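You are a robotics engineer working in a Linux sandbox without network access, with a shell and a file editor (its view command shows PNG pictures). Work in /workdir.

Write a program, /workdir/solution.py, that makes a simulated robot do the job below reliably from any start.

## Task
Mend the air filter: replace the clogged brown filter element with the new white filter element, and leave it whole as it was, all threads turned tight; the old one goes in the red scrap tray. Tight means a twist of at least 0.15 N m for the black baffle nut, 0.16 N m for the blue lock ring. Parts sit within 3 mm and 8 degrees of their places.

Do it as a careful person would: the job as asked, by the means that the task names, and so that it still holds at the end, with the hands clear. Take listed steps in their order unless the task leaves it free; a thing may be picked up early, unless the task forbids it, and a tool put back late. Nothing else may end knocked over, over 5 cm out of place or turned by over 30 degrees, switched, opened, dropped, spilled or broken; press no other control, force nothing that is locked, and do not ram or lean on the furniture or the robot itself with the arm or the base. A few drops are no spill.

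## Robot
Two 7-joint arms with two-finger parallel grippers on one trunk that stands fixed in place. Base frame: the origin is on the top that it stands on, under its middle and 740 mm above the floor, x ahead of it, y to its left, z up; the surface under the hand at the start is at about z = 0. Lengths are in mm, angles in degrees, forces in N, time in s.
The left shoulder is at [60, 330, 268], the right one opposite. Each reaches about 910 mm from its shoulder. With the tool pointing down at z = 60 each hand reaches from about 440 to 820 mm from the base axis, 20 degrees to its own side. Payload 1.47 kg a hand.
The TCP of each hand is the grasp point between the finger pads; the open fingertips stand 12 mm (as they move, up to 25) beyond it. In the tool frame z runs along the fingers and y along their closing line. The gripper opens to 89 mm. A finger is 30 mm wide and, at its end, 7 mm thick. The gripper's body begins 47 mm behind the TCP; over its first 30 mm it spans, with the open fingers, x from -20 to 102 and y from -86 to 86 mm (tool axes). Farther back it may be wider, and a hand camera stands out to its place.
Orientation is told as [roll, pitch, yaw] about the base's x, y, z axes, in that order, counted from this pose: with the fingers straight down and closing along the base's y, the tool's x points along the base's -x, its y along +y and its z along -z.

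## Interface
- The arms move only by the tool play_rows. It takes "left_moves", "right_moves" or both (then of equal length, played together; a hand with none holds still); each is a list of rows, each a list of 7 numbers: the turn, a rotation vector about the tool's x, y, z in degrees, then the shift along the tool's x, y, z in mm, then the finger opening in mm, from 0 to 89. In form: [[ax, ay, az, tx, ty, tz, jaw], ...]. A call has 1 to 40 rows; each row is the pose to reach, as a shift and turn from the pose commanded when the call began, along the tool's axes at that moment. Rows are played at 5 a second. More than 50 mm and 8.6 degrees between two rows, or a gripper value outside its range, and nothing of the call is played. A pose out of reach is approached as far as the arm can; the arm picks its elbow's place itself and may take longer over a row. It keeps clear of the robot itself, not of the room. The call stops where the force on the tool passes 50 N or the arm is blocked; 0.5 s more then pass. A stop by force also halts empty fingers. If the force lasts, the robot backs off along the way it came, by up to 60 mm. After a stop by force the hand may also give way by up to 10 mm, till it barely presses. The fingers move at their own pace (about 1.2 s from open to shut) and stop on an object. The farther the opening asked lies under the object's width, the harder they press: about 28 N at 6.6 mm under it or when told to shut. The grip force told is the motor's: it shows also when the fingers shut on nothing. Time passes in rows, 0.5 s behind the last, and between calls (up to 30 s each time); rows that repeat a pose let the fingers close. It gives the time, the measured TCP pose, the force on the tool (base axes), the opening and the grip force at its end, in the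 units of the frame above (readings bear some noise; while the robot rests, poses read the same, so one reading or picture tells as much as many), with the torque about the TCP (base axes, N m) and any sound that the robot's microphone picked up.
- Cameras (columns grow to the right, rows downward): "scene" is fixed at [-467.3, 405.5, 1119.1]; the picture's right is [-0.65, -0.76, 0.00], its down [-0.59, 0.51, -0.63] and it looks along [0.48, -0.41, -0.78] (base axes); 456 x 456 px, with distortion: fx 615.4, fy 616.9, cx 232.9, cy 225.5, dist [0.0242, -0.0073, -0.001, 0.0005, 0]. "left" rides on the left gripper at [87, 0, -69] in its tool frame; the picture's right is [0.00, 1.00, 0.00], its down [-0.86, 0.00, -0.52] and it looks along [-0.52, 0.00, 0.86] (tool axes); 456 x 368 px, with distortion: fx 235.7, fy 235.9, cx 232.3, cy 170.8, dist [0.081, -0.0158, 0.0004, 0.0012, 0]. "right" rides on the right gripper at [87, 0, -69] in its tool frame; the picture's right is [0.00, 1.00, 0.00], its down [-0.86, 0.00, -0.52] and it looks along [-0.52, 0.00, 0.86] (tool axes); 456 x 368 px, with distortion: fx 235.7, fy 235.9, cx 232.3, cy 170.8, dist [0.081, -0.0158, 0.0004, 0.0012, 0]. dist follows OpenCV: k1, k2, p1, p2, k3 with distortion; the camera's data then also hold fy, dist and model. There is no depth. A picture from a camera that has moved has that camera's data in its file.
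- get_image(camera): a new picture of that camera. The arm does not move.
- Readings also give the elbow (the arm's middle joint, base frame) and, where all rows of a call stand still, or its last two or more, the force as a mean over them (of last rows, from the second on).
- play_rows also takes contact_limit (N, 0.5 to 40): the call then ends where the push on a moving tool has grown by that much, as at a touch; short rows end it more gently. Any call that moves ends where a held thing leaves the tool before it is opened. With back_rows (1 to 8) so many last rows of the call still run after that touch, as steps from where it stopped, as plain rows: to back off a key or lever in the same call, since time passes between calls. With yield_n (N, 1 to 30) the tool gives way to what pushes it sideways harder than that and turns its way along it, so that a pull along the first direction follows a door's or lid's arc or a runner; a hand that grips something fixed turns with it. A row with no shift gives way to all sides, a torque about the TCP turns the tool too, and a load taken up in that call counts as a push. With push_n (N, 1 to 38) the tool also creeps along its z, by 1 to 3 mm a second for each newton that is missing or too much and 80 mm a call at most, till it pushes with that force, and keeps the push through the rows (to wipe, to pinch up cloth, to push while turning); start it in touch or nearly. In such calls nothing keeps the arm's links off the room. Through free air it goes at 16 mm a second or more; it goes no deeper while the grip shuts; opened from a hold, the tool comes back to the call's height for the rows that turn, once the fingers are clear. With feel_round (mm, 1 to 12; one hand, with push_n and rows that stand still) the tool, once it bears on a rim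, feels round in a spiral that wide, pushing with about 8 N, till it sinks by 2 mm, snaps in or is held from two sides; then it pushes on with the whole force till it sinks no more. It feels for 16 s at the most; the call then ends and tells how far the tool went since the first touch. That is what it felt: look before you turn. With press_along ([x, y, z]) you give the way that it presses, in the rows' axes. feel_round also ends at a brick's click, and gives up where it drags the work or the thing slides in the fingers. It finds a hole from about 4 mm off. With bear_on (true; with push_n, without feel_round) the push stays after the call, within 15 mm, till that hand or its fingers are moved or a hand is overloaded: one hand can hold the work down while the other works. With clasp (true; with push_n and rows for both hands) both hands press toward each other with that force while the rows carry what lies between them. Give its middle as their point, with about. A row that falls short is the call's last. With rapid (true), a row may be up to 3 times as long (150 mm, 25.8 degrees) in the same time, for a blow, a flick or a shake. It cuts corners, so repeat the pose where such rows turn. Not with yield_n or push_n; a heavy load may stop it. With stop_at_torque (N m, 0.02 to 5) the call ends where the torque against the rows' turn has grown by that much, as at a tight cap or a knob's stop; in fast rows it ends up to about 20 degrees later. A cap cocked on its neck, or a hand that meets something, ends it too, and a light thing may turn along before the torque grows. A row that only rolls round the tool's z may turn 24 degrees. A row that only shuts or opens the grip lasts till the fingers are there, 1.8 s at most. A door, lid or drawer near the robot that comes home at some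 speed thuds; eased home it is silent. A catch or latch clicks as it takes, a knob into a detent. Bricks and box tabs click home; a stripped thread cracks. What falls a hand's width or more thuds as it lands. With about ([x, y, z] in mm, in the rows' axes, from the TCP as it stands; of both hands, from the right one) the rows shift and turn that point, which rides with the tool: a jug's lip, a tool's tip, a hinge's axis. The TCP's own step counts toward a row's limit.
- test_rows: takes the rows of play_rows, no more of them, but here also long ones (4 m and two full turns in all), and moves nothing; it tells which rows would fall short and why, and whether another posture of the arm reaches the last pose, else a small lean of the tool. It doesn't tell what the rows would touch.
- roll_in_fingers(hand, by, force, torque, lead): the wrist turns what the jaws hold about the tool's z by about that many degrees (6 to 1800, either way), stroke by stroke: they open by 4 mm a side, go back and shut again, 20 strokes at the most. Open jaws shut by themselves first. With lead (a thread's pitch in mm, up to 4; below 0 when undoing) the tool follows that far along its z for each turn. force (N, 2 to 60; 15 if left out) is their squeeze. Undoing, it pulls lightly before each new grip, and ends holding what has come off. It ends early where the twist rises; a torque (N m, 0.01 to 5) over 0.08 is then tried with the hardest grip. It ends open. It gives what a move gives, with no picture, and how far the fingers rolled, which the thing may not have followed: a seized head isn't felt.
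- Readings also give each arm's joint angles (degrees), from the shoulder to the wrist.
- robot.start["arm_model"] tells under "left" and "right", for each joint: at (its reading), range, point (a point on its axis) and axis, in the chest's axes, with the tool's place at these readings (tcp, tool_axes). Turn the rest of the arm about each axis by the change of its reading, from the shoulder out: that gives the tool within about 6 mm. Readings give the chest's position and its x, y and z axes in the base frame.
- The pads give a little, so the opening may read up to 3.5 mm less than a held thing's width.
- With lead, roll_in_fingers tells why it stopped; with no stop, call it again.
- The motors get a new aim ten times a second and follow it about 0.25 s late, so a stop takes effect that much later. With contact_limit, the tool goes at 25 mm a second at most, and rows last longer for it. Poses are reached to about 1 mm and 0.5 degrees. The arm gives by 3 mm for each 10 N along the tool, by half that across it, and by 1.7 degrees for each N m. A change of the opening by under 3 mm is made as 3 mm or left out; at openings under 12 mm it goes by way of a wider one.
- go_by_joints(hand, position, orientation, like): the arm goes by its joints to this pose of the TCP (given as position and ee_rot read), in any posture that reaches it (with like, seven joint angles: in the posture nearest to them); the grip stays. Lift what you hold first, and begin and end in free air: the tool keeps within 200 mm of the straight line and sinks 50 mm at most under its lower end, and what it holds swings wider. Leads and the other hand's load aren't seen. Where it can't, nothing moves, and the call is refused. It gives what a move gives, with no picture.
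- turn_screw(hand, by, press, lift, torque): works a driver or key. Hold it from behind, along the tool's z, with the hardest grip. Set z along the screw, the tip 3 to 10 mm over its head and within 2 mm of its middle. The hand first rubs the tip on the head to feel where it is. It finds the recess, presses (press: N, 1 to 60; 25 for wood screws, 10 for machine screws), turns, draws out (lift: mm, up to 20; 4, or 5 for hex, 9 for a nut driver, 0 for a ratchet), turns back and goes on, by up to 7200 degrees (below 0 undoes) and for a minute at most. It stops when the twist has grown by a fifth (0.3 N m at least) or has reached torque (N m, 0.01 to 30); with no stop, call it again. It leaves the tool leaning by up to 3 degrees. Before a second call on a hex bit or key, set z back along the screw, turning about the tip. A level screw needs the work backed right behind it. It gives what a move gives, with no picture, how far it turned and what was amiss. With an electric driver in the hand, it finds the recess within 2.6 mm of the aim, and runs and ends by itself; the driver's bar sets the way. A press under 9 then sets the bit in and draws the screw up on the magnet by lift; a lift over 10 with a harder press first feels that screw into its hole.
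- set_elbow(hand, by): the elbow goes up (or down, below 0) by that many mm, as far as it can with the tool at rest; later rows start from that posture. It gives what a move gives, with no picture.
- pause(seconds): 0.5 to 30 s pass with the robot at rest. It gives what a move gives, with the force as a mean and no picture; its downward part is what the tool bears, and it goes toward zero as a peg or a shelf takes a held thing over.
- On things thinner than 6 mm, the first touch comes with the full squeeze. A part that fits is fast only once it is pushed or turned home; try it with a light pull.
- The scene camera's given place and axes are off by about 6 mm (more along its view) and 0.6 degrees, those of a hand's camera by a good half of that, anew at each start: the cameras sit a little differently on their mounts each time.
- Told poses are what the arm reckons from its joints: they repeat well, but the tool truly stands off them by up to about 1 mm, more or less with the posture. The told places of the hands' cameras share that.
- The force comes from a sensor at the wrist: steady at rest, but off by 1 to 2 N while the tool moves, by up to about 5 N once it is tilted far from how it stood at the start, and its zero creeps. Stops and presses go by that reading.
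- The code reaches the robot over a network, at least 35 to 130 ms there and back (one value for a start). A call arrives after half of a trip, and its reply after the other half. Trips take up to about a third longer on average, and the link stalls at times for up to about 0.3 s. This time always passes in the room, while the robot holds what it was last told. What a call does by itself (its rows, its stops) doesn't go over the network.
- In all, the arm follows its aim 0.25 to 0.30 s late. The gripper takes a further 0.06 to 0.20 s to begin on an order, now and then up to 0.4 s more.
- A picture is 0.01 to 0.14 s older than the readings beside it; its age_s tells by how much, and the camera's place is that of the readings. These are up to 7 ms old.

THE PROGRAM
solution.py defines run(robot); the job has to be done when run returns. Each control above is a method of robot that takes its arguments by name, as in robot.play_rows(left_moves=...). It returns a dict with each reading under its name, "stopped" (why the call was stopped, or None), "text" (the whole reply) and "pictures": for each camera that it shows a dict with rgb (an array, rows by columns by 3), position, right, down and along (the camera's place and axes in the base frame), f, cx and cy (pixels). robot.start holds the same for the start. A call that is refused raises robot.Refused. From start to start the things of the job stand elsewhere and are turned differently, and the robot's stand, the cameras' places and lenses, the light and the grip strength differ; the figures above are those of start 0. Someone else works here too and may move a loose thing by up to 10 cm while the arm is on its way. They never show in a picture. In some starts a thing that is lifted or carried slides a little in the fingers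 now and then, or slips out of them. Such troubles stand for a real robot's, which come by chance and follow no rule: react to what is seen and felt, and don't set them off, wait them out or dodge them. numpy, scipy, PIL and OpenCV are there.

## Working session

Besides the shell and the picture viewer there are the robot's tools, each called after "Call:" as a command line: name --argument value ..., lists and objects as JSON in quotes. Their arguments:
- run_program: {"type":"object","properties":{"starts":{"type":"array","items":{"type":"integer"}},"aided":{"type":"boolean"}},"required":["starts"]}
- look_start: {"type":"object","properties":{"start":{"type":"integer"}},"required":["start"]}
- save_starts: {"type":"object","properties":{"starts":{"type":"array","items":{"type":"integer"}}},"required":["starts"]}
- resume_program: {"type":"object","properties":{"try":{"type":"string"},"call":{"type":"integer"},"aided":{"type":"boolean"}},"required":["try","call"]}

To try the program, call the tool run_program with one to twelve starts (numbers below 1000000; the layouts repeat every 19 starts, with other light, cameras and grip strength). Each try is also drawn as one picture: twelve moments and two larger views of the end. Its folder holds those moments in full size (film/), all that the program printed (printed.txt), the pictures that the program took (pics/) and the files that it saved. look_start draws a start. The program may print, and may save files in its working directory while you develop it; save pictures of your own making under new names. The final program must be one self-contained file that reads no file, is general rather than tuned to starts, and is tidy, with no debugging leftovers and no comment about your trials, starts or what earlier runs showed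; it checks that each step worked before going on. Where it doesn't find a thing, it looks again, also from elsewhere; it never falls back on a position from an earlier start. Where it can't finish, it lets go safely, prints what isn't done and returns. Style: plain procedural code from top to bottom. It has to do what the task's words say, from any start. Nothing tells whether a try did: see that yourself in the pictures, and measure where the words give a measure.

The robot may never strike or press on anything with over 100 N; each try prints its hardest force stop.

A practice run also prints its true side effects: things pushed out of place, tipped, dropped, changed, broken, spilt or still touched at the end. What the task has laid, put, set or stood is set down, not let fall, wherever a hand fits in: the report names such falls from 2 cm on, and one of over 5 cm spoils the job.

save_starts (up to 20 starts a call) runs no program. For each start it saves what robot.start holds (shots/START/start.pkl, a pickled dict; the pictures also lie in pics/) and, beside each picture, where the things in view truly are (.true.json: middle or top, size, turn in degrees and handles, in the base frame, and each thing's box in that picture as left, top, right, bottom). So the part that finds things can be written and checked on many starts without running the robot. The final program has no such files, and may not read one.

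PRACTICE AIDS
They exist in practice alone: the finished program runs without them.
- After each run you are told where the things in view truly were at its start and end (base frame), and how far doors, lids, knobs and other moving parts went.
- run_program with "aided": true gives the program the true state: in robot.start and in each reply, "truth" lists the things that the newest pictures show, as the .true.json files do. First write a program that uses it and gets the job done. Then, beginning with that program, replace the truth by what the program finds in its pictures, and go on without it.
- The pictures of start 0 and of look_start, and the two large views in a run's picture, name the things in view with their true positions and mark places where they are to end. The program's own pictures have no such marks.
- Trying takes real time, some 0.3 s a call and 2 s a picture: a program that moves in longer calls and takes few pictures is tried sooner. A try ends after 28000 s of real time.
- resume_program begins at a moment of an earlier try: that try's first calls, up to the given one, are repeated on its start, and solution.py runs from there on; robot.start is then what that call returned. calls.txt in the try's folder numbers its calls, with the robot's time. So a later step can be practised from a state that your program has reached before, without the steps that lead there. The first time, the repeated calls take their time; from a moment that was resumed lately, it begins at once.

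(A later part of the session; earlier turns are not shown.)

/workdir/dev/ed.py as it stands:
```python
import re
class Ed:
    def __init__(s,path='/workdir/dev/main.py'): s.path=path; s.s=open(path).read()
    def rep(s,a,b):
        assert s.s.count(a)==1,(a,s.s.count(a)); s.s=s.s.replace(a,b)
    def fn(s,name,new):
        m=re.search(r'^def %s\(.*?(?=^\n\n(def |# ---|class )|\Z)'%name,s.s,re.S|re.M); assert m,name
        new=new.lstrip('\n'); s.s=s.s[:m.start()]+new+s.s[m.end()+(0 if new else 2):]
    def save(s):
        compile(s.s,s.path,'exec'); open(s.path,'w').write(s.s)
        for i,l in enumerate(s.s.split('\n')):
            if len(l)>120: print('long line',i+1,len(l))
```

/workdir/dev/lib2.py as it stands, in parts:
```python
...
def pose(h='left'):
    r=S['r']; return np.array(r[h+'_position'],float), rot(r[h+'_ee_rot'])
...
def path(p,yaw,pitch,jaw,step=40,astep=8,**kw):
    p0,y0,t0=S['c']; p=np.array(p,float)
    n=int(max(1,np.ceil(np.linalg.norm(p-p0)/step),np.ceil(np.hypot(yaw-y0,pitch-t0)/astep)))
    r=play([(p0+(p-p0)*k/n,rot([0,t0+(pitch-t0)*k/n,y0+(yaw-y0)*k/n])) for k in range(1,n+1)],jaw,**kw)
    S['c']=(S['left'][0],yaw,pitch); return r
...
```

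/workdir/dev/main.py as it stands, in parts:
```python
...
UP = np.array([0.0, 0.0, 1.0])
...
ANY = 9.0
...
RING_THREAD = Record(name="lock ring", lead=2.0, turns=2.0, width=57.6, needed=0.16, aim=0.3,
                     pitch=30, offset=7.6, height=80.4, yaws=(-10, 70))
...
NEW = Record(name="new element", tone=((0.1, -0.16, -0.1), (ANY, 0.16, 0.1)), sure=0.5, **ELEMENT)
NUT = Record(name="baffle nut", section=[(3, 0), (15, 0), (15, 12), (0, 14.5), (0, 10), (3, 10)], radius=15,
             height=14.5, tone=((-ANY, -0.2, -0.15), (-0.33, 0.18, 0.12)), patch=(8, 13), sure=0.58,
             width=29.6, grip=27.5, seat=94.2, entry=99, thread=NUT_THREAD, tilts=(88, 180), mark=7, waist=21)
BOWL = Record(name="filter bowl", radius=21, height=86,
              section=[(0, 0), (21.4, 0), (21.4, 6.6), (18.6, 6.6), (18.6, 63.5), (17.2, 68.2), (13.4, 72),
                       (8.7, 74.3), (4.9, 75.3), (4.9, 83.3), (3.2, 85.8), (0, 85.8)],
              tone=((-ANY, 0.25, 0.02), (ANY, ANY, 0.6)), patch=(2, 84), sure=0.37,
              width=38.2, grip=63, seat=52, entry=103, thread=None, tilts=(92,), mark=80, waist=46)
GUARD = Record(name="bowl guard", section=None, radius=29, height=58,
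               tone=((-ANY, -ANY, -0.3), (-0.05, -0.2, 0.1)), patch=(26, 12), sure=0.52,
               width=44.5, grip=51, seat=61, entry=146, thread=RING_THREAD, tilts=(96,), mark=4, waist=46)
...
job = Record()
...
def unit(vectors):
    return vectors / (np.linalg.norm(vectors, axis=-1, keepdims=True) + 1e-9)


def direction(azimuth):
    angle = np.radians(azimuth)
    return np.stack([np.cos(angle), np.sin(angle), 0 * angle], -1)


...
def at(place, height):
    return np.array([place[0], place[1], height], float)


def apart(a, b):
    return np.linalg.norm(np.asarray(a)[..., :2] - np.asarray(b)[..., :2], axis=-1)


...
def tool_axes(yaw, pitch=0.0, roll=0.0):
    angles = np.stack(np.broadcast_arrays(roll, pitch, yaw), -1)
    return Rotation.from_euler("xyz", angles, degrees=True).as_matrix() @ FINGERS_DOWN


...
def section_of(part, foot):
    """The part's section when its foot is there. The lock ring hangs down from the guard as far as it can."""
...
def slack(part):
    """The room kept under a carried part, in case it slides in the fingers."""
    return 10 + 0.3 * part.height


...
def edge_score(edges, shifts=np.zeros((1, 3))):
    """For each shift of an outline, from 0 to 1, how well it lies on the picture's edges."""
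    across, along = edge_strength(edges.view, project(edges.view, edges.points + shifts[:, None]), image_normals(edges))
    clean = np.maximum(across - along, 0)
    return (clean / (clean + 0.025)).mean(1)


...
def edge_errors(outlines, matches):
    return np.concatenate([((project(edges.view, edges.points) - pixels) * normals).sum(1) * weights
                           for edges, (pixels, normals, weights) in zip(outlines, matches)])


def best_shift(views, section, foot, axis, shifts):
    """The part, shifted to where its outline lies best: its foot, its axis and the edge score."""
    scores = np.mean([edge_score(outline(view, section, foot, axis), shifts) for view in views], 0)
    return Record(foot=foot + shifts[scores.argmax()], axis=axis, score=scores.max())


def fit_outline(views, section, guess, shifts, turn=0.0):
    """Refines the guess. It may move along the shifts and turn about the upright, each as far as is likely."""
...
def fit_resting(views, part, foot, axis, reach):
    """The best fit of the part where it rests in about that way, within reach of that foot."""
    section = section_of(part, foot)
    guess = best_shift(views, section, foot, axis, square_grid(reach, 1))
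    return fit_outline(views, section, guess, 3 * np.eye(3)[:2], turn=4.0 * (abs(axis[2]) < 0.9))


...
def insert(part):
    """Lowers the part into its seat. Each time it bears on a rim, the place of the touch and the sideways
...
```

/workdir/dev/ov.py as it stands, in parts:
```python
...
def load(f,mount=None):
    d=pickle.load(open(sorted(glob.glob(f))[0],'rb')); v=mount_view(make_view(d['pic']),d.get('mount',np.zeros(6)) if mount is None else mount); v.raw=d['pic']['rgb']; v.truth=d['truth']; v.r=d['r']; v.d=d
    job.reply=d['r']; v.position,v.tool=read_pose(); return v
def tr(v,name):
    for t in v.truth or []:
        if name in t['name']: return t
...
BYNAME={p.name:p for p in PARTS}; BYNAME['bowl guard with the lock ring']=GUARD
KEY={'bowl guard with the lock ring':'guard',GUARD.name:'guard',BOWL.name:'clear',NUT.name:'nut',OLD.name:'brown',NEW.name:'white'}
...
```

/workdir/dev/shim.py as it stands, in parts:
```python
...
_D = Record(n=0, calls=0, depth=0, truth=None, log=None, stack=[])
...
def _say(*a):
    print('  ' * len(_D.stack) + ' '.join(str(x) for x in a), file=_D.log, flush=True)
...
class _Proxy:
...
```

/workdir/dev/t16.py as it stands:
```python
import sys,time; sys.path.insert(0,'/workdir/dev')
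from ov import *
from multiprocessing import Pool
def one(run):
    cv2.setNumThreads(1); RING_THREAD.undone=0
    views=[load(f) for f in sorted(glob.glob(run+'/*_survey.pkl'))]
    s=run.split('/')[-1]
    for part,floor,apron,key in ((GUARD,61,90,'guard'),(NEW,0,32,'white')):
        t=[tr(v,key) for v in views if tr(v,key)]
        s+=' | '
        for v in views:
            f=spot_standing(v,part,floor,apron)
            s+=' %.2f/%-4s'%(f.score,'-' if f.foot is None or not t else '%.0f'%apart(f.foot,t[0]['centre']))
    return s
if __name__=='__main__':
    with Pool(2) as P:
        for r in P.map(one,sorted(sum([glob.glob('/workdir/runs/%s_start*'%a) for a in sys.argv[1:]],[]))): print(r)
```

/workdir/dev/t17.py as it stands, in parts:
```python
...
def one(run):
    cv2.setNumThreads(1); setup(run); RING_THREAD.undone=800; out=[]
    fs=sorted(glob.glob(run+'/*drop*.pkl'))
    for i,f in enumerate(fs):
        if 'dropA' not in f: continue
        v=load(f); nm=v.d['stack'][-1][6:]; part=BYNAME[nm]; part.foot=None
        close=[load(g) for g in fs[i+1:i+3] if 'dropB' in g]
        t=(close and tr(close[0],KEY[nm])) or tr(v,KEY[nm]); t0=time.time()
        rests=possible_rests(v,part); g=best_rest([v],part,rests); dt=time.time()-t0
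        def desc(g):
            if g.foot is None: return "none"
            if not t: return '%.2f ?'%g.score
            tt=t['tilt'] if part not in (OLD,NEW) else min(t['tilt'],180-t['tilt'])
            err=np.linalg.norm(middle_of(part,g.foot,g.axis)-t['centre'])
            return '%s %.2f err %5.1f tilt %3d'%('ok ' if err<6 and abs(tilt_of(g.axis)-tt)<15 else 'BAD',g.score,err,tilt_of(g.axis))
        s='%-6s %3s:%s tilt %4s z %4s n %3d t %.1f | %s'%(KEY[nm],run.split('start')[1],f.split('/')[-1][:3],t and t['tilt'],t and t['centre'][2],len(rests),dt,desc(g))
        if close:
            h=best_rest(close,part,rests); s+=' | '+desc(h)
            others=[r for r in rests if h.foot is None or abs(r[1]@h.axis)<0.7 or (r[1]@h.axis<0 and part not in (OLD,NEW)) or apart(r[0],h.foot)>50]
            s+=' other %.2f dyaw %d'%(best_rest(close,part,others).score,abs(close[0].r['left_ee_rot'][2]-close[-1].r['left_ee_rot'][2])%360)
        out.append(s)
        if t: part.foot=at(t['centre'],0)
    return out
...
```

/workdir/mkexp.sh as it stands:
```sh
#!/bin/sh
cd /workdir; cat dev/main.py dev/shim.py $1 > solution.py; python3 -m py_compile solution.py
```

```bash
cd /workdir && python3 - <<'E'
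import sys; sys.path.insert(0,'/workdir/dev')
from ed import Ed
e=Ed()
e.rep('''    """Refines the guess. It may move along the shifts and turn about the upright, each as far as is likely."""''',
'''    """Refines the guess. It may move along the shifts and turn about the upright, each as far as is likely.
    The fit's merit counts the outline points that lie right on an edge, less a charge for every point."""''')
e.rep('''    return Record(foot=fitted[0].foot, axis=rotation @ guess.axis, score=np.mean([edge_score(e) for e in fitted]))
''','''    weights = np.concatenate([weights for _, _, weights in matches])
    hits = weights * np.exp(-(edge_errors(fitted, matches) / (weights + 1e-9)) ** 2)
    return Record(foot=fitted[0].foot, axis=rotation @ guess.axis, merit=(hits - 0.2).sum(), hits=hits.mean(),
                  score=np.mean([edge_score(edges) for edges in fitted]))
''')
e.rep('''    return max(fits, key=lambda fit: fit.score, default=Record(foot=None, axis=UP, score=0.0))''','''    return max(fits, key=lambda fit: fit.merit, default=Record(foot=None, axis=UP, score=0.0, merit=-np.inf, hits=0))''')
e.save()
E
sed -i "s/return '%s %.2f err %5.1f tilt %3d'%(\(.*\),g.score,err/return '%s %.2f %.2f err %5.1f tilt %3d'%(\1,g.score,g.hits,err/; s/s+=' other %.2f dyaw %d'%(best_rest(close,part,others).score,/o=best_rest(close,part,others); s+=' m %.0f other %.2f %.2f m %.0f dyaw %d'%(h.merit,o.score,o.hits,o.merit,/" dev/t17.py
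python3 dev/t17.py | cut -c1-11,15-24,38-
```

```text
brown    0: tilt   90 t 0.7 | ok  0.82 0.60 err   0.6 tilt  90 | ok  0.79 0.64 err   0.8 tilt  90 m 104 other 0.37 0.16 m -10 dyaw 195
brown    1: tilt   26 t 0.6 | BAD 0.59 0.40 err  11.6 tilt   0 | BAD 0.42 0.23 err  15.6 tilt  90 m 6 other 0.41 0.22 m 4 dyaw 179
brown    2: tilt   90 t 0.3 | none | none m -inf other 0.00 0.00 m -inf dyaw 30
brown    4: tilt   90 t 0.6 | ok  0.86 0.62 err   0.3 tilt  90 | ok  0.77 0.59 err   0.3 tilt  90 m 92 other 0.53 0.38 m 42 dyaw 30
brown    6: tilt   85 t 0.3 | none | none m -inf other 0.00 0.00 m -inf dyaw 30
brown    7: tilt  180 t 0.5 | ok  0.83 0.64 err   1.8 tilt   0 | ok  0.86 0.72 err   0.8 tilt   0 m 124 other 0.51 0.33 m 24 dyaw 29
brown    9: tilt   90 t 0.6 | ok  0.76 0.56 err   1.9 tilt  90 | ok  0.77 0.63 err   0.7 tilt  90 m 101 other 0.43 0.23 m 7 dyaw 29
brown   10: tilt    0 t 0.3 | none | none m -inf other 0.00 0.00 m -inf dyaw 30
brown   11: tilt   90 t 0.6 | ok  0.80 0.63 err   0.7 tilt  90 | ok  0.81 0.60 err   0.8 tilt  90 m 95 other 0.51 0.35 m 28 dyaw 29
brown   13: tilt   90 t 0.5 | ok  0.79 0.56 err   0.4 tilt  90 | ok  0.75 0.54 err   0.8 tilt  90 m 81 other 0.61 0.33 m 30 dyaw 225
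brown   14: tilt   90 t 0.5 | ok  0.77 0.55 err   0.5 tilt  90 | ok  0.76 0.59 err   0.4 tilt  90 m 93 other 0.44 0.25 m 13 dyaw 29
brown   17: tilt    0 t 0.6 | ok  0.89 0.83 err   1.2 tilt   0 | ok  0.88 0.80 err   0.8 tilt   0 m 146 other 0.49 0.32 m 28 dyaw 29
clear    0: tilt   92 t 0.8 | ok  0.54 0.37 err   0.9 tilt  92 | ok  0.53 0.34 err   0.8 tilt  92 m 60 other 0.16 0.10 m -40 dyaw 330
clear    1: tilt   92 t 0.8 | BAD 0.40 0.16 err 230.6 tilt   0 | ok  0.49 0.36 err   0.6 tilt  92 m 60 other 0.36 0.16 m -19 dyaw 30
clear    2: tilt   89 t 0.3 | BAD 0.42 0.19 err 225.2 tilt   0 | BAD 0.35 0.15 err 221.2 tilt   0 m -21 other 0.00 0.00 m -inf dyaw 225
clear    4: tilt   92 t 0.8 | ok  0.50 0.38 err   1.1 tilt  92 | ok  0.50 0.36 err   0.9 tilt  92 m 63 other 0.32 0.16 m -17 dyaw 29
clear    6: tilt   92 t 0.4 | BAD 0.14 0.09 err 282.7 tilt   0 | BAD 0.00 0.00 err 349.3 tilt   0 m -86 other 0.00 0.00 m -87 dyaw 30
clear    7: tilt  100 t 0.8 | BAD 0.49 0.22 err  68.4 tilt   0 | ok  0.34 0.20 err   3.0 tilt  92 m -2 other 0.35 0.17 m -11 dyaw 165
clear    9: tilt   92 t 0.9 | ok  0.50 0.34 err   3.6 tilt  92 | ok  0.53 0.37 err   1.9 tilt  92 m 73 other 0.22 0.15 m -23 dyaw 29
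clear   10: tilt   92 t 0.8 | ok  0.49 0.37 err   0.3 tilt  92 | ok  0.45 0.32 err   0.6 tilt  92 m 49 other 0.23 0.12 m -32 dyaw 300
clear   11: tilt   92 t 0.7 | ok  0.57 0.50 err   1.4 tilt  92 | ok  0.49 0.36 err   1.4 tilt  92 m 63 other 0.33 0.16 m -17 dyaw 29
clear   13: tilt   92 t 0.7 | ok  0.54 0.45 err   0.4 tilt  92 | ok  0.45 0.33 err   0.3 tilt  92 m 53 other 0.24 0.13 m -28 dyaw 150
clear   14: tilt   91 t 0.7 | ok  0.43 0.30 err   0.7 tilt  92 | ok  0.48 0.34 err   1.4 tilt  92 m 56 other 0.31 0.18 m -7 dyaw 29
clear   17: tilt   92 t 0.7 | ok  0.42 0.32 err   0.9 tilt  92 | ok  0.40 0.27 err   0.9 tilt  92 m 28 other 0.39 0.17 m -14 dyaw 30
guard    0: tilt    0 t 2.7 | ok  0.73 0.53 err   0.8 tilt   0 | ok  0.75 0.49 err   0.7 tilt   0 m 180 other 0.39 0.16 m -24 dyaw 29
guard    1: tilt    0 t 3.9 | ok  0.72 0.50 err   1.0 tilt   0 | ok  0.73 0.47 err   0.8 tilt   0 m 166 other 0.38 0.16 m -24 dyaw 29
guard    2: tilt    0 t 4.1 | ok  0.71 0.46 err   1.2 tilt   0 | ok  0.73 0.46 err   0.4 tilt   0 m 159 other 0.40 0.20 m -1 dyaw 329
guard    4: tilt    0 t 3.1 | ok  0.71 0.52 err   0.5 tilt   0 | ok  0.75 0.50 err   0.4 tilt   0 m 183 other 0.38 0.17 m -20 dyaw 30
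guard    6: tilt   96 t 1.9 | ok  0.64 0.42 err   2.7 tilt  96 | ok  0.66 0.38 err   3.1 tilt  96 m 91 other 0.39 0.17 m -19 dyaw 29
guard    7: tilt    0 t 2.9 | ok  0.71 0.44 err   1.3 tilt   0 | ok  0.74 0.45 err   1.3 tilt   0 m 156 other 0.34 0.13 m -30 dyaw 225
guard    9: tilt   99 t 1.8 | BAD 0.52 0.33 err  19.6 tilt  96 | BAD 0.45 0.23 err  20.2 tilt  96 m 16 other 0.37 0.19 m -6 dyaw 329
guard   10: tilt    0 t 3.9 | ok  0.71 0.47 err   0.9 tilt   0 | ok  0.76 0.49 err   1.2 tilt   0 m 180 other 0.45 0.19 m -5 dyaw 330
guard   11: tilt  121 t 3.4 | BAD 0.56 0.26 err  21.0 tilt   0 | BAD 0.34 0.15 err  13.6 tilt   0 m -29 other 0.32 0.14 m -27 dyaw 330
guard   13: tilt    0 t 3.3 | ok  0.74 0.48 err   1.3 tilt   0 | ok  0.74 0.49 err   0.9 tilt   0 m 181 other 0.38 0.17 m -20 dyaw 30
guard   14: tilt    0 t 3.1 | ok  0.68 0.38 err   0.7 tilt   0 | ok  0.70 0.41 err   0.7 tilt   0 m 128 other 0.36 0.17 m -21 dyaw 29
guard   17: tilt   96 t 1.8 | ok  0.67 0.53 err   2.6 tilt  96 | ok  0.71 0.51 err   2.6 tilt  96 m 188 other 0.36 0.17 m -16 dyaw 29
nut      0: tilt   87 t 0.9 | ok  0.72 0.62 err   0.4 tilt  88 | ok  0.71 0.56 err   0.8 tilt  88 m 58 other 0.61 0.40 m 40 dyaw 29
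nut      1: tilt    0 t 0.9 | ok  0.81 0.69 err   0.3 tilt   0 | ok  0.82 0.67 err   0.6 tilt   0 m 74 other 0.69 0.45 m 53 dyaw 179
nut      2: tilt    0 t 0.8 | ok  0.80 0.67 err   0.7 tilt   0 | ok  0.80 0.66 err   0.4 tilt   0 m 72 other 0.68 0.48 m 58 dyaw 30
nut      4: tilt   17 t 0.9 | BAD 0.63 0.45 err   9.5 tilt  88 | BAD 0.64 0.38 err   4.2 tilt   0 m 28 other 0.56 0.33 m 27 dyaw 29
nut      6: tilt    0 t 0.9 | BAD 0.62 0.43 err  75.0 tilt  88 | BAD 0.50 0.23 err  78.4 tilt  88 m 6 other 0.45 0.22 m 4 dyaw 29
nut      7: tilt    0 t 0.9 | ok  0.77 0.64 err   0.8 tilt   0 | ok  0.79 0.61 err   0.4 tilt   0 m 65 other 0.66 0.45 m 52 dyaw 30
nut      9: tilt  180 t 1.0 | ok  0.77 0.66 err   0.9 tilt 180 | ok  0.74 0.58 err   0.5 tilt 180 m 80 other 0.75 0.60 m 62 dyaw 30
nut     10: tilt    0 t 0.8 | BAD 0.62 0.50 err  28.9 tilt   0 | BAD 0.45 0.29 err  25.1 tilt  88 m 17 other 0.48 0.26 m 9 dyaw 30
nut     11: tilt    0 t 0.9 | BAD 0.58 0.49 err 171.6 tilt  88 | ok  0.74 0.61 err   1.0 tilt   0 m 65 other 0.62 0.46 m 54 dyaw 30
nut     13: tilt   87 t 0.8 | BAD 0.65 0.48 err 222.0 tilt  88 | BAD 0.46 0.39 err 196.3 tilt  88 m 41 other 0.45 0.37 m 31 dyaw 30
nut     14: tilt  180 t 0.8 | ok  0.71 0.62 err   1.5 tilt 180 | ok  0.71 0.58 err   0.8 tilt 180 m 79 other 0.70 0.55 m 55 dyaw 315
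nut     17: tilt   87 t 0.8 | ok  0.65 0.57 err   0.4 tilt  88 | ok  0.63 0.51 err   0.7 tilt  88 m 63 other 0.67 0.58 m 62 dyaw 30
white    0: tilt   90 t 0.8 | BAD 0.60 0.56 err 227.1 tilt  90 | ok  0.69 0.56 err   0.8 tilt  90 m 85 other 0.45 0.27 m 17 dyaw 30
white    1: tilt  180 t 0.8 | ok  0.73 0.66 err   1.2 tilt   0 | ok  0.71 0.55 err   1.1 tilt   0 m 82 other 0.43 0.26 m 9 dyaw 29
white    2: tilt    0 t 0.8 | ok  0.83 0.64 err   0.3 tilt   0 | ok  0.68 0.55 err   0.3 tilt   0 m 85 other 0.48 0.35 m 28 dyaw 30
white    4: tilt   90 t 0.8 | BAD 0.51 0.32 err 163.0 tilt  90 | BAD 0.30 0.16 err 159.8 tilt  90 m -11 other 0.29 0.21 m 3 dyaw 30
white    6: tilt    0 t 0.9 | BAD 0.60 0.51 err 228.5 tilt  90 | BAD 0.42 0.26 err 224.8 tilt  90 m 14 other 0.35 0.20 m 1 dyaw 30
white    7: tilt   90 t 0.8 | BAD 0.57 0.44 err 201.8 tilt  90
white    9: tilt   70 t 0.9 | BAD 0.56 0.45 err  29.7 tilt  90 | BAD 0.44 0.25 err  20.3 tilt  90 m 12 other 0.38 0.24 m 9 dyaw 30
white   10: tilt   90 t 0.8 | BAD 0.60 0.52 err 124.5 tilt  90 | ok  0.57 0.34 err   2.0 tilt  90 m 34 other 0.34 0.19 m -3 dyaw 180
white   11: tilt   90 t 0.8 | BAD 0.40 0.37 err 612.6 tilt  90 | ok  0.68 0.55 err   1.3 tilt  90 m 83 other 0.29 0.33 m 25 dyaw 255
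white   13: tilt   90 t 0.8 | BAD 0.55 0.48 err 169.5 tilt  90 | BAD 0.54 0.43 err 111.0 tilt  90 m 54 other 0.48 0.40 m 48 dyaw 30
white   14: tilt   90 t 0.8 | BAD 0.61 0.52 err  69.6 tilt  90 | ok  0.58 0.40 err   0.6 tilt  90 m 48 other 0.46 0.24 m 10 dyaw 29
white   17: tilt   90 t 0.7 | BAD 0.64 0.58 err 139.6 tilt  90
```

```bash
cd /workdir && cat > dev/t20.py <<'E'
import sys,time; sys.path.insert(0,'/workdir/dev')
from ov import *
from multiprocessing import Pool
from collections import defaultdict
def one(run):
    cv2.setNumThreads(1); out=[]; rng=np.random.default_rng(1)
    for f in sorted(glob.glob(run+'/*.pkl')):
        d=pickle.load(open(f,'rb')); st=d['stack']; fn=st[-1].split()[0]; nm=[s.split(' ',1)[1] for s in st if s.split(' ',1)[1] in BYNAME]
        RING_THREAD.undone=800 if d['ring_loose'] else 0
        if fn in('hover_over','set_aside','put_in_tray') and nm:
            v=load(f); part=BYNAME[nm[-1]]; t=tr(v,KEY[part.name])
            if not t or t['tilt']>5 and t['tilt']<175: continue
            foot=at(t['centre'],4*(fn=='put_in_tray'))
            if apart(foot,v.position)>30: continue
            g=fit_resting([v],part,foot+[3,2,0],UP,10); out.append((KEY[part.name]+' stand true',g.score,g.hits))
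            g=fit_resting([v],part,foot+(part.radius+30)*direction(rng.uniform(0,360)),UP,16); out.append((KEY[part.name]+' stand false',g.score,g.hits))
        if fn=='seen_height':
            v=load(f); part=BYNAME[nm[-1]]
            for p,tag in ((part,'true'),({NEW.name:NUT,NUT.name:BOWL,BOWL.name:GUARD}.get(part.name),'false')):
                if p is None: continue
                foot=at(d['axis'],p.seat); sec=section_of(p,foot)
                g=fit_outline([v],sec,best_shift([v],sec,foot,UP,np.arange(-8,14,.5)[:,None]*UP),np.diag([.3,.5,3])); out.append((KEY[p.name]+' seat '+tag,g.score,g.hits))
                if tag=='true': out.append((KEY[p.name]+' seat dz',g.foot[2]-p.seat,0))
        if fn=='seen_slide':
            v=load(f); h=d['held']; part=BYNAME[h['part']]; foot=v.position+v.tool@h['foot']; axis=v.tool@tool_axes(0,h['pitch']).T@UP; sec=section_of(part,foot); _,ac,al=v.tool.T
            g=fit_outline([v],sec,best_shift([v],sec,foot,axis,np.arange(-10,slack(part),.5)[:,None]*al),np.array([.5*ac,3*al])); out.append((KEY[part.name]+' slide',g.score,g.hits))
    return out
if __name__=='__main__':
    with Pool(2) as P: R=sum(P.map(one,sorted(sum([glob.glob('/workdir/runs/%s_start*'%a) for a in sys.argv[1:]],[]))),[])
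    D=defaultdict(list)
    for k,a,b in R: D[k].append((a,b))
    for k in sorted(D): x=np.array(D[k]); print('%-18s n %3d score'%(k,len(x)),np.percentile(x[:,0],[0,10,50,90,100]),'hits',np.percentile(x[:,1],[0,10,50,90,100]))
E
time python3 dev/t20.py 028 029 032; sed -i "s/' %.2f\/%-4s'%(f.score,/' %.2f %.2f\/%-4s'%(f.score,f.hits,/" dev/t16.py; python3 dev/t16.py 029 033
```

```text
brown slide        n  40 score [0.61 0.66 0.69 0.75 0.77] hits [0.44 0.47 0.54 0.57 0.59]
brown stand false  n  20 score [0.31 0.31 0.34 0.39 0.41] hits [0.1  0.14 0.19 0.22 0.23]
brown stand true   n  20 score [0.84 0.85 0.86 0.88 0.88] hits [0.72 0.72 0.76 0.78 0.79]
clear seat dz      n  18 score [-0.15  0.15  1.01  2.1   2.45] hits [0. 0. 0. 0. 0.]
clear seat false   n  18 score [0.29 0.3  0.32 0.34 0.36] hits [0.17 0.18 0.2  0.22 0.26]
clear seat true    n  18 score [0.61 0.64 0.66 0.69 0.71] hits [0.34 0.37 0.41 0.44 0.46]
clear slide        n 119 score [0.44 0.5  0.56 0.6  0.63] hits [0.23 0.28 0.32 0.37 0.39]
clear stand false  n  42 score [0.13 0.15 0.19 0.24 0.29] hits [0.07 0.09 0.12 0.15 0.16]
clear stand true   n  42 score [0.61 0.63 0.66 0.71 0.74] hits [0.38 0.4  0.45 0.49 0.53]
guard seat dz      n  18 score [-1.9  -1.08 -0.44  0.3   0.66] hits [0. 0. 0. 0. 0.]
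guard seat false   n  18 score [0.33 0.33 0.35 0.37 0.38] hits [0.16 0.17 0.19 0.21 0.22]
guard seat true    n  18 score [0.68 0.69 0.71 0.74 0.76] hits [0.37 0.42 0.45 0.5  0.53]
guard slide        n  96 score [0.56 0.59 0.66 0.71 0.73] hits [0.33 0.37 0.44 0.5  0.54]
guard stand false  n  42 score [0.13 0.14 0.17 0.23 0.28] hits [0.06 0.07 0.09 0.12 0.15]
guard stand true   n  42 score [0.72 0.73 0.76 0.78 0.8 ] hits [0.45 0.47 0.51 0.55 0.6 ]
nut seat dz        n  18 score [-1.46 -0.04  0.42  1.02  1.15] hits [0. 0. 0. 0. 0.]
nut seat false     n  19 score [0.13 0.15 0.17 0.2  0.27] hits [0.06 0.07 0.11 0.13 0.15]
nut seat true      n  18 score [0.74 0.76 0.77 0.78 0.8 ] hits [0.58 0.59 0.64 0.68 0.69]
nut slide          n  96 score [0.43 0.6  0.67 0.71 0.75] hits [0.3  0.44 0.5  0.55 0.58]
nut stand false    n  42 score [0.1  0.12 0.22 0.28 0.33] hits [0.04 0.06 0.14 0.18 0.18]
nut stand true     n  42 score [0.69 0.74 0.78 0.8  0.82] hits [0.52 0.62 0.64 0.67 0.69]
white seat dz      n  19 score [-0.4   0.22  1.15  1.59  1.85] hits [0. 0. 0. 0. 0.]
white seat true    n  19 score [0.53 0.54 0.61 0.69 0.72] hits [0.4  0.42 0.46 0.57 0.62]
white slide        n  59 score [0.43 0.52 0.58 0.61 0.7 ] hits [0.3  0.34 0.39 0.44 0.51]
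white stand false  n  24 score [0.12 0.16 0.19 0.25 0.29] hits [0.08 0.09 0.12 0.16 0.17]
white stand true   n  24 score [0.48 0.53 0.6  0.66 0.7 ] hits [0.36 0.41 0.48 0.53 0.58]
029_start12 |  0.64 0.35/4    0.77 0.42/2    0.19 0.07/65   |  0.67 0.40/7    0.68 0.46/3    0.32 0.17/74  
029_start13 |  0.73 0.42/2    0.76 0.46/2    0.22 0.09/67   |  0.67 0.35/1    0.73 0.62/2    0.71 0.66/1   
029_start14 |  0.66 0.36/5    0.79 0.50/10   0.00 0.00/-    |  0.68 0.42/6    0.64 0.42/7    0.68 0.49/7   
029_start15 |  0.69 0.42/7    0.61 0.41/10   0.00 0.00/-    |  0.73 0.57/5    0.58 0.35/5    0.67 0.58/7   
029_start16 |  0.71 0.44/2    0.49 0.24/45   0.00 0.00/-    |  0.61 0.40/7    0.67 0.44/3    0.69 0.57/3   
029_start17 |  0.68 0.42/2    0.59 0.38/8    0.00 0.00/-    |  0.76 0.65/4    0.33 0.23/152  0.31 0.20/602 
029_start18 |  0.69 0.38/3    0.75 0.47/5    0.19 0.10/64   |  0.66 0.38/7    0.73 0.57/5    0.71 0.64/5   
029_start19 |  0.70 0.43/8    0.81 0.51/6    0.00 0.00/-    |  0.86 0.71/7    0.72 0.52/7    0.72 0.64/5   
029_start20 |  0.75 0.46/0    0.82 0.55/2    0.24 0.12/66   |  0.73 0.54/2    0.76 0.57/2    0.40 0.26/109 
029_start7 |  0.65 0.35/4    0.74 0.44/2    0.00 0.00/-    |  0.70 0.47/4    0.29 0.20/640  0.27 0.16/196 
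029_start8 |  0.71 0.43/3    0.55 0.41/3    0.00 0.00/-    |  0.73 0.63/3    0.74 0.54/4    0.31 0.19/142 
029_start9 |  0.72 0.44/3    0.44 0.20/39   0.00 0.00/-    |  0.73 0.53/4    0.63 0.33/11   0.80 0.60/6   
033_start0 |  0.69 0.42/3    0.73 0.44/6    0.00 0.00/-    |  0.88 0.62/1    0.74 0.66/5    0.73 0.65/6   
033_start1 |  0.71 0.40/4    0.80 0.52/4    0.19 0.08/64   |  0.69 0.49/4    0.74 0.57/4    0.39 0.23/111 
033_start10 |  0.72 0.40/2    0.81 0.54/6    0.00 0.00/-    |  0.86 0.58/3    0.68 0.48/5    0.75 0.64/4   
033_start11 |  0.69 0.38/4    0.76 0.43/8    0.23 0.10/70   |  0.47 0.28/366  0.65 0.37/5    0.71 0.58/4   
033_start13 |  0.72 0.42/2    0.77 0.48/2    0.23 0.09/69   |  0.60 0.34/4    0.74 0.65/2    0.72 0.67/2   
033_start14 |  0.68 0.35/6    0.78 0.50/10   0.00 0.00/-    |  0.68 0.46/7    0.63 0.40/7    0.67 0.49/7   
033_start17 |  0.68 0.42/2    0.57 0.39/8    0.00 0.00/-    |  0.75 0.68/4    0.30 0.23/152  0.30 0.20/166 
033_start2 |  0.68 0.40/3    0.78 0.43/4    0.00 0.00/-    |  0.69 0.46/1    0.75 0.42/2    0.70 0.57/1   
033_start4 |  0.73 0.42/2    0.81 0.54/3    0.00 0.00/-    |  0.86 0.48/4    0.74 0.65/3    0.57 0.51/3   
033_start6 |  0.71 0.45/7    0.75 0.43/7    0.35 0.21/6    |  0.70 0.51/7    0.66 0.46/7    0.38 0.23/87  
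033_start7 |  0.64 0.37/4    0.75 0.47/2    0.00 0.00/-    |  0.70 0.50/4    0.29 0.20/735  0.28 0.16/197 
033_start9 |  0.72 0.44/4    0.45 0.21/38   0.00 0.00/-    |  0.73 0.48/4    0.62 0.30/11   0.79 0.60/6   
real	0m27.837s
user	0m49.033s
sys	0m1.226s
```

```bash
cd /workdir && python3 - <<'E'
import sys; sys.path.insert(0,'/workdir/dev')
from ed import Ed
e=Ed()
e.rep("merit=(hits - 0.2).sum(), hits=hits.mean(),","merit=(hits - 0.2).sum(),")
e.rep(", merit=-np.inf, hits=0))",", merit=-np.inf))")
e.rep("if fit.score > part.sure:","if fit.score > part.sure and fit.merit > 0:")
e.rep("(-0.08, 0.9, 0.1)), sure=0.55","(-0.08, 0.9, 0.1)), sure=0.6")
e.rep("(ANY, 0.16, 0.1)), sure=0.5,","(ANY, 0.16, 0.1)), sure=0.53,")
e.rep("patch=(8, 13), sure=0.58","patch=(8, 13), sure=0.56")
e.rep("patch=(26, 12), sure=0.52","patch=(26, 12), sure=0.55")
e.rep("fit.score > 0.38 else None","fit.score > 0.42 else None")
e.save()
E
cat > dev/e4.py <<'E'
# slips put in by the harness: the fingers open a little behind the program's back
_pick=pick_up
def pick_up(part):
    _pick(part)
    key=(part.name,[s.split()[0] for s in _D.stack][0] if _D.stack else '')
    if key not in _D.done and job.held.upright:
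        _D.done.add(key)
        if _D.want(key): _D.armed=int(_D.rng.integers(1,4))
_get=_Proxy.__getattr__
def _slipping(s,name):
    call=_get(s,name)
    def g(**kw):
        if name=='go_by_joints' and _D.armed and job.held:
            _D.armed-=1
            if not _D.armed or kw['position'][2]<job.pose[2]-20:
                _D.armed=0
                d=(np.array(kw['position'])-job.pose[:3])*[1,1,0]; d=unit(d)@job.axes*_D.rng.choice([0,0,3,8])
                s.r.play_rows(left_moves=[[0,0,0,*(d*k),job.held.width+3] for k in range(1,7)])
                r=s.r.play_rows(left_moves=[[0,0,0,*(-d*k),job.jaw] for k in range(1,7)])
                _say('SLIP',job.held.part.name,job.pose,np.linalg.norm(d)); print('slip',job.held.part.name,job.pose[:3].round())
                return r
        return call(**kw)
    return g
_Proxy.__getattr__=_slipping
_go=_run
def _run(robot):
    _D.rng=np.random.default_rng(int(abs(robot.start['left_position'][0]*10))+SEED); _D.done=set(); _D.armed=0
    _D.want=lambda key:_D.rng.random()<CHANCE
    _go(robot)
SEED,CHANCE=0,1.0
E
./mkexp.sh dev/e4.py
```

```text
(no output)
```

Call:
run_program --starts '[0,1,2,3]' --aided true

```text
start 0: the program ran to its end; ended at 7 s after 5 calls; force stops 0; side effects: none; picture: runs/035_start0/film.png
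truly, at the start (base frame, mm): new white filter element middle [247.0, -98.0, 18.0], turned -4.0 degrees; clear filter bowl middle [140.0, -120.0, 95.0], turned -90.0 degrees; grey bowl guard middle [140.0, -120.0, 90.0], turned -90.0 degrees; black baffle nut middle [140.0, -120.0, 95.0], turned -90.0 degrees; blue lock ring middle [140.0, -120.0, 61.0], turned -90.0 degrees; scrap top [144.0, 73.0, 4.0], turned -132.0 degrees; leaflet middle [420.0, -219.0, 133.0], turned -89.0 degrees; red scrap tray middle [144.0, 73.0, 18.0], turned -132.0 degrees
truly, at the end (base frame, mm): new white filter element middle [247.0, -98.0, 18.0], turned -4.0 degrees; clear filter bowl middle [140.0, -120.0, 95.0], turned -90.0 degrees; grey bowl guard middle [140.0, -120.0, 90.0], turned -90.0 degrees; black baffle nut middle [140.0, -120.0, 95.0], turned -90.0 degrees; blue lock ring middle [140.0, -120.0, 61.0], turned -90.0 degrees; scrap top [144.0, 73.0, 4.0], turned -132.0 degrees; leaflet middle [420.0, -219.0, 133.0], turned -89.0 degrees
UP, 7) for spot in spots[:6])
  File "solution.py", line 613, in best_fit
    return max(fits, key=lambda fit: fit.merit, default=Record(foot=None, axis=UP, score=0.0, merit=-np.inf))
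  File "solution.py", line 642, in <genexpr>
    return best_fit(fit_resting([view], part, at(spot, floor), UP, 7) for spot in spots[:6])
                    ~~~~~~~~~~~^^^^^^^^^^^^^^^^^^^^^^^^^^^^^^^^^^^^^^
  File "solution.py", line 1303, in g
    if name == 'fit_resting' and not _D.stack[-1].startswith('see_again'): return r
                                     ~~~~~~~~^^^^
IndexError: list index out of range

start 1: the program ran to its end; ended at 11 s after 5 calls; force stops 0; side effects: none; picture: runs/035_start1/film.png
truly, at the start (base frame, mm): new white filter element middle [121.0, -110.0, 18.0], turned -116.0 degrees; clear filter bowl middle [190.0, -170.0, 95.0], turned -90.0 degrees; grey bowl guard middle [190.0, -170.0, 90.0], turned -90.0 degrees; black baffle nut middle [190.0, -170.0, 95.0], turned -90.0 degrees; blue lock ring middle [190.0, -170.0, 61.0], turned -90.0 degrees; scrap top [305.0, 233.0, 4.0], turned -92.0 degrees; leaflet middle [429.0, -246.0, 133.0], turned -75.0 degrees
truly, at the end (base frame, mm): new white filter element middle [121.0, -110.0, 18.0], turned -116.0 degrees; clear filter bowl middle [190.0, -170.0, 95.0], turned -90.0 degrees; grey bowl guard middle [190.0, -170.0, 90.0], turned -90.0 degrees; black baffle nut middle [190.0, -170.0, 95.0], turned -90.0 degrees; blue lock ring middle [190.0, -170.0, 61.0], turned -90.0 degrees; scrap top [305.0, 233.0, 4.0], turned -92.0 degrees; leaflet middle [429.0, -246.0, 133.0], turned -75.0 degrees
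UP, 7) for spot in spots[:6])
  File "solution.py", line 613, in best_fit
    return max(fits, key=lambda fit: fit.merit, default=Record(foot=None, axis=UP, score=0.0, merit=-np.inf))
  File "solution.py", line 642, in <genexpr>
    return best_fit(fit_resting([view], part, at(spot, floor), UP, 7) for spot in spots[:6])
                    ~~~~~~~~~~~^^^^^^^^^^^^^^^^^^^^^^^^^^^^^^^^^^^^^^
  File "solution.py", line 1303, in g
    if name == 'fit_resting' and not _D.stack[-1].startswith('see_again'): return r
                                     ~~~~~~~~^^^^
IndexError: list index out of range

start 2: the program ran to its end; ended at 12 s after 5 calls; force stops 0; side effects: none; picture: runs/035_start2/film.png
truly, at the start (base frame, mm): new white filter element middle [274.0, 62.0, 18.0], turned -33.0 degrees; clear filter bowl middle [140.0, -120.0, 95.0], turned -90.0 degrees; grey bowl guard middle [140.0, -120.0, 90.0], turned -90.0 degrees; black baffle nut middle [140.0, -120.0, 95.0], turned -90.0 degrees; blue lock ring middle [140.0, -120.0, 61.0], turned -90.0 degrees; scrap top [386.0, 202.0, 4.0], turned -121.0 degrees; leaflet middle [406.0, -256.0, 133.0], turned -75.0 degrees; red scrap tray middle [386.0, 202.0, 18.0], turned -121.0 degrees
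truly, at the end (base frame, mm): new white filter element middle [274.0, 62.0, 18.0], turned -33.0 degrees; clear filter bowl middle [140.0, -120.0, 95.0], turned -90.0 degrees; grey bowl guard middle [140.0, -120.0, 90.0], turned -90.0 degrees; black baffle nut middle [140.0, -120.0, 95.0], turned -90.0 degrees; blue lock ring middle [140.0, -120.0, 61.0], turned -90.0 degrees; scrap top [386.0, 202.0, 4.0], turned -121.0 degrees; leaflet middle [406.0, -256.0, 133.0], turned -75.0 degrees
UP, 7) for spot in spots[:6])
  File "solution.py", line 613, in best_fit
    return max(fits, key=lambda fit: fit.merit, default=Record(foot=None, axis=UP, score=0.0, merit=-np.inf))
  File "solution.py", line 642, in <genexpr>
    return best_fit(fit_resting([view], part, at(spot, floor), UP, 7) for spot in spots[:6])
                    ~~~~~~~~~~~^^^^^^^^^^^^^^^^^^^^^^^^^^^^^^^^^^^^^^
  File "solution.py", line 1303, in g
    if name == 'fit_resting' and not _D.stack[-1].startswith('see_again'): return r
                                     ~~~~~~~~^^^^
IndexError: list index out of range

start 3: the program ran to its end; ended at 6 s after 4 calls; force stops 0; side effects: none; picture: runs/035_start3/film.png
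truly, at the start (base frame, mm): new white filter element middle [117.0, -51.0, 18.0], turned -118.0 degrees; clear filter bowl middle [190.0, -170.0, 95.0], turned -90.0 degrees; grey bowl guard middle [190.0, -170.0, 90.0], turned -90.0 degrees; black baffle nut middle [190.0, -170.0, 95.0], turned -90.0 degrees; blue lock ring middle [190.0, -170.0, 61.0], turned -90.0 degrees; clogged brown filter element middle [190.0, -170.0, 70.0], turned -90.0 degrees; scrap top [279.0, 116.0, 4.0], turned 158.0 degrees; leaflet middle [474.0, -180.0, 133.0], turned -89.0 degrees; red scrap tray middle [279.0, 116.0, 18.0], turned 158.0 degrees
truly, at the end (base frame, mm): new white filter element middle [117.0, -51.0, 18.0], turned -118.0 degrees; clear filter bowl middle [190.0, -170.0, 95.0], turned -90.0 degrees; grey bowl guard middle [190.0, -170.0, 90.0], turned -90.0 degrees; black baffle nut middle [190.0, -170.0, 95.0], turned -90.0 degrees; blue lock ring middle [190.0, -170.0, 61.0], turned -90.0 degrees; scrap top [279.0, 116.0, 4.0], turned 158.0 degrees; leaflet middle [474.0, -180.0, 133.0], turned -89.0 degrees; red scrap tray middle [279.0, 116.0, 18.0], turned 158.0 degrees
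UP, 7) for spot in spots[:6])
  File "solution.py", line 613, in best_fit
    return max(fits, key=lambda fit: fit.merit, default=Record(foot=None, axis=UP, score=0.0, merit=-np.inf))
  File "solution.py", line 642, in <genexpr>
    return best_fit(fit_resting([view], part, at(spot, floor), UP, 7) for spot in spots[:6])
                    ~~~~~~~~~~~^^^^^^^^^^^^^^^^^^^^^^^^^^^^^^^^^^^^^^
  File "solution.py", line 1303, in g
    if name == 'fit_resting' and not _D.stack[-1].startswith('see_again'): return r
                                     ~~~~~~~~^^^^
IndexError: list index out of range
```

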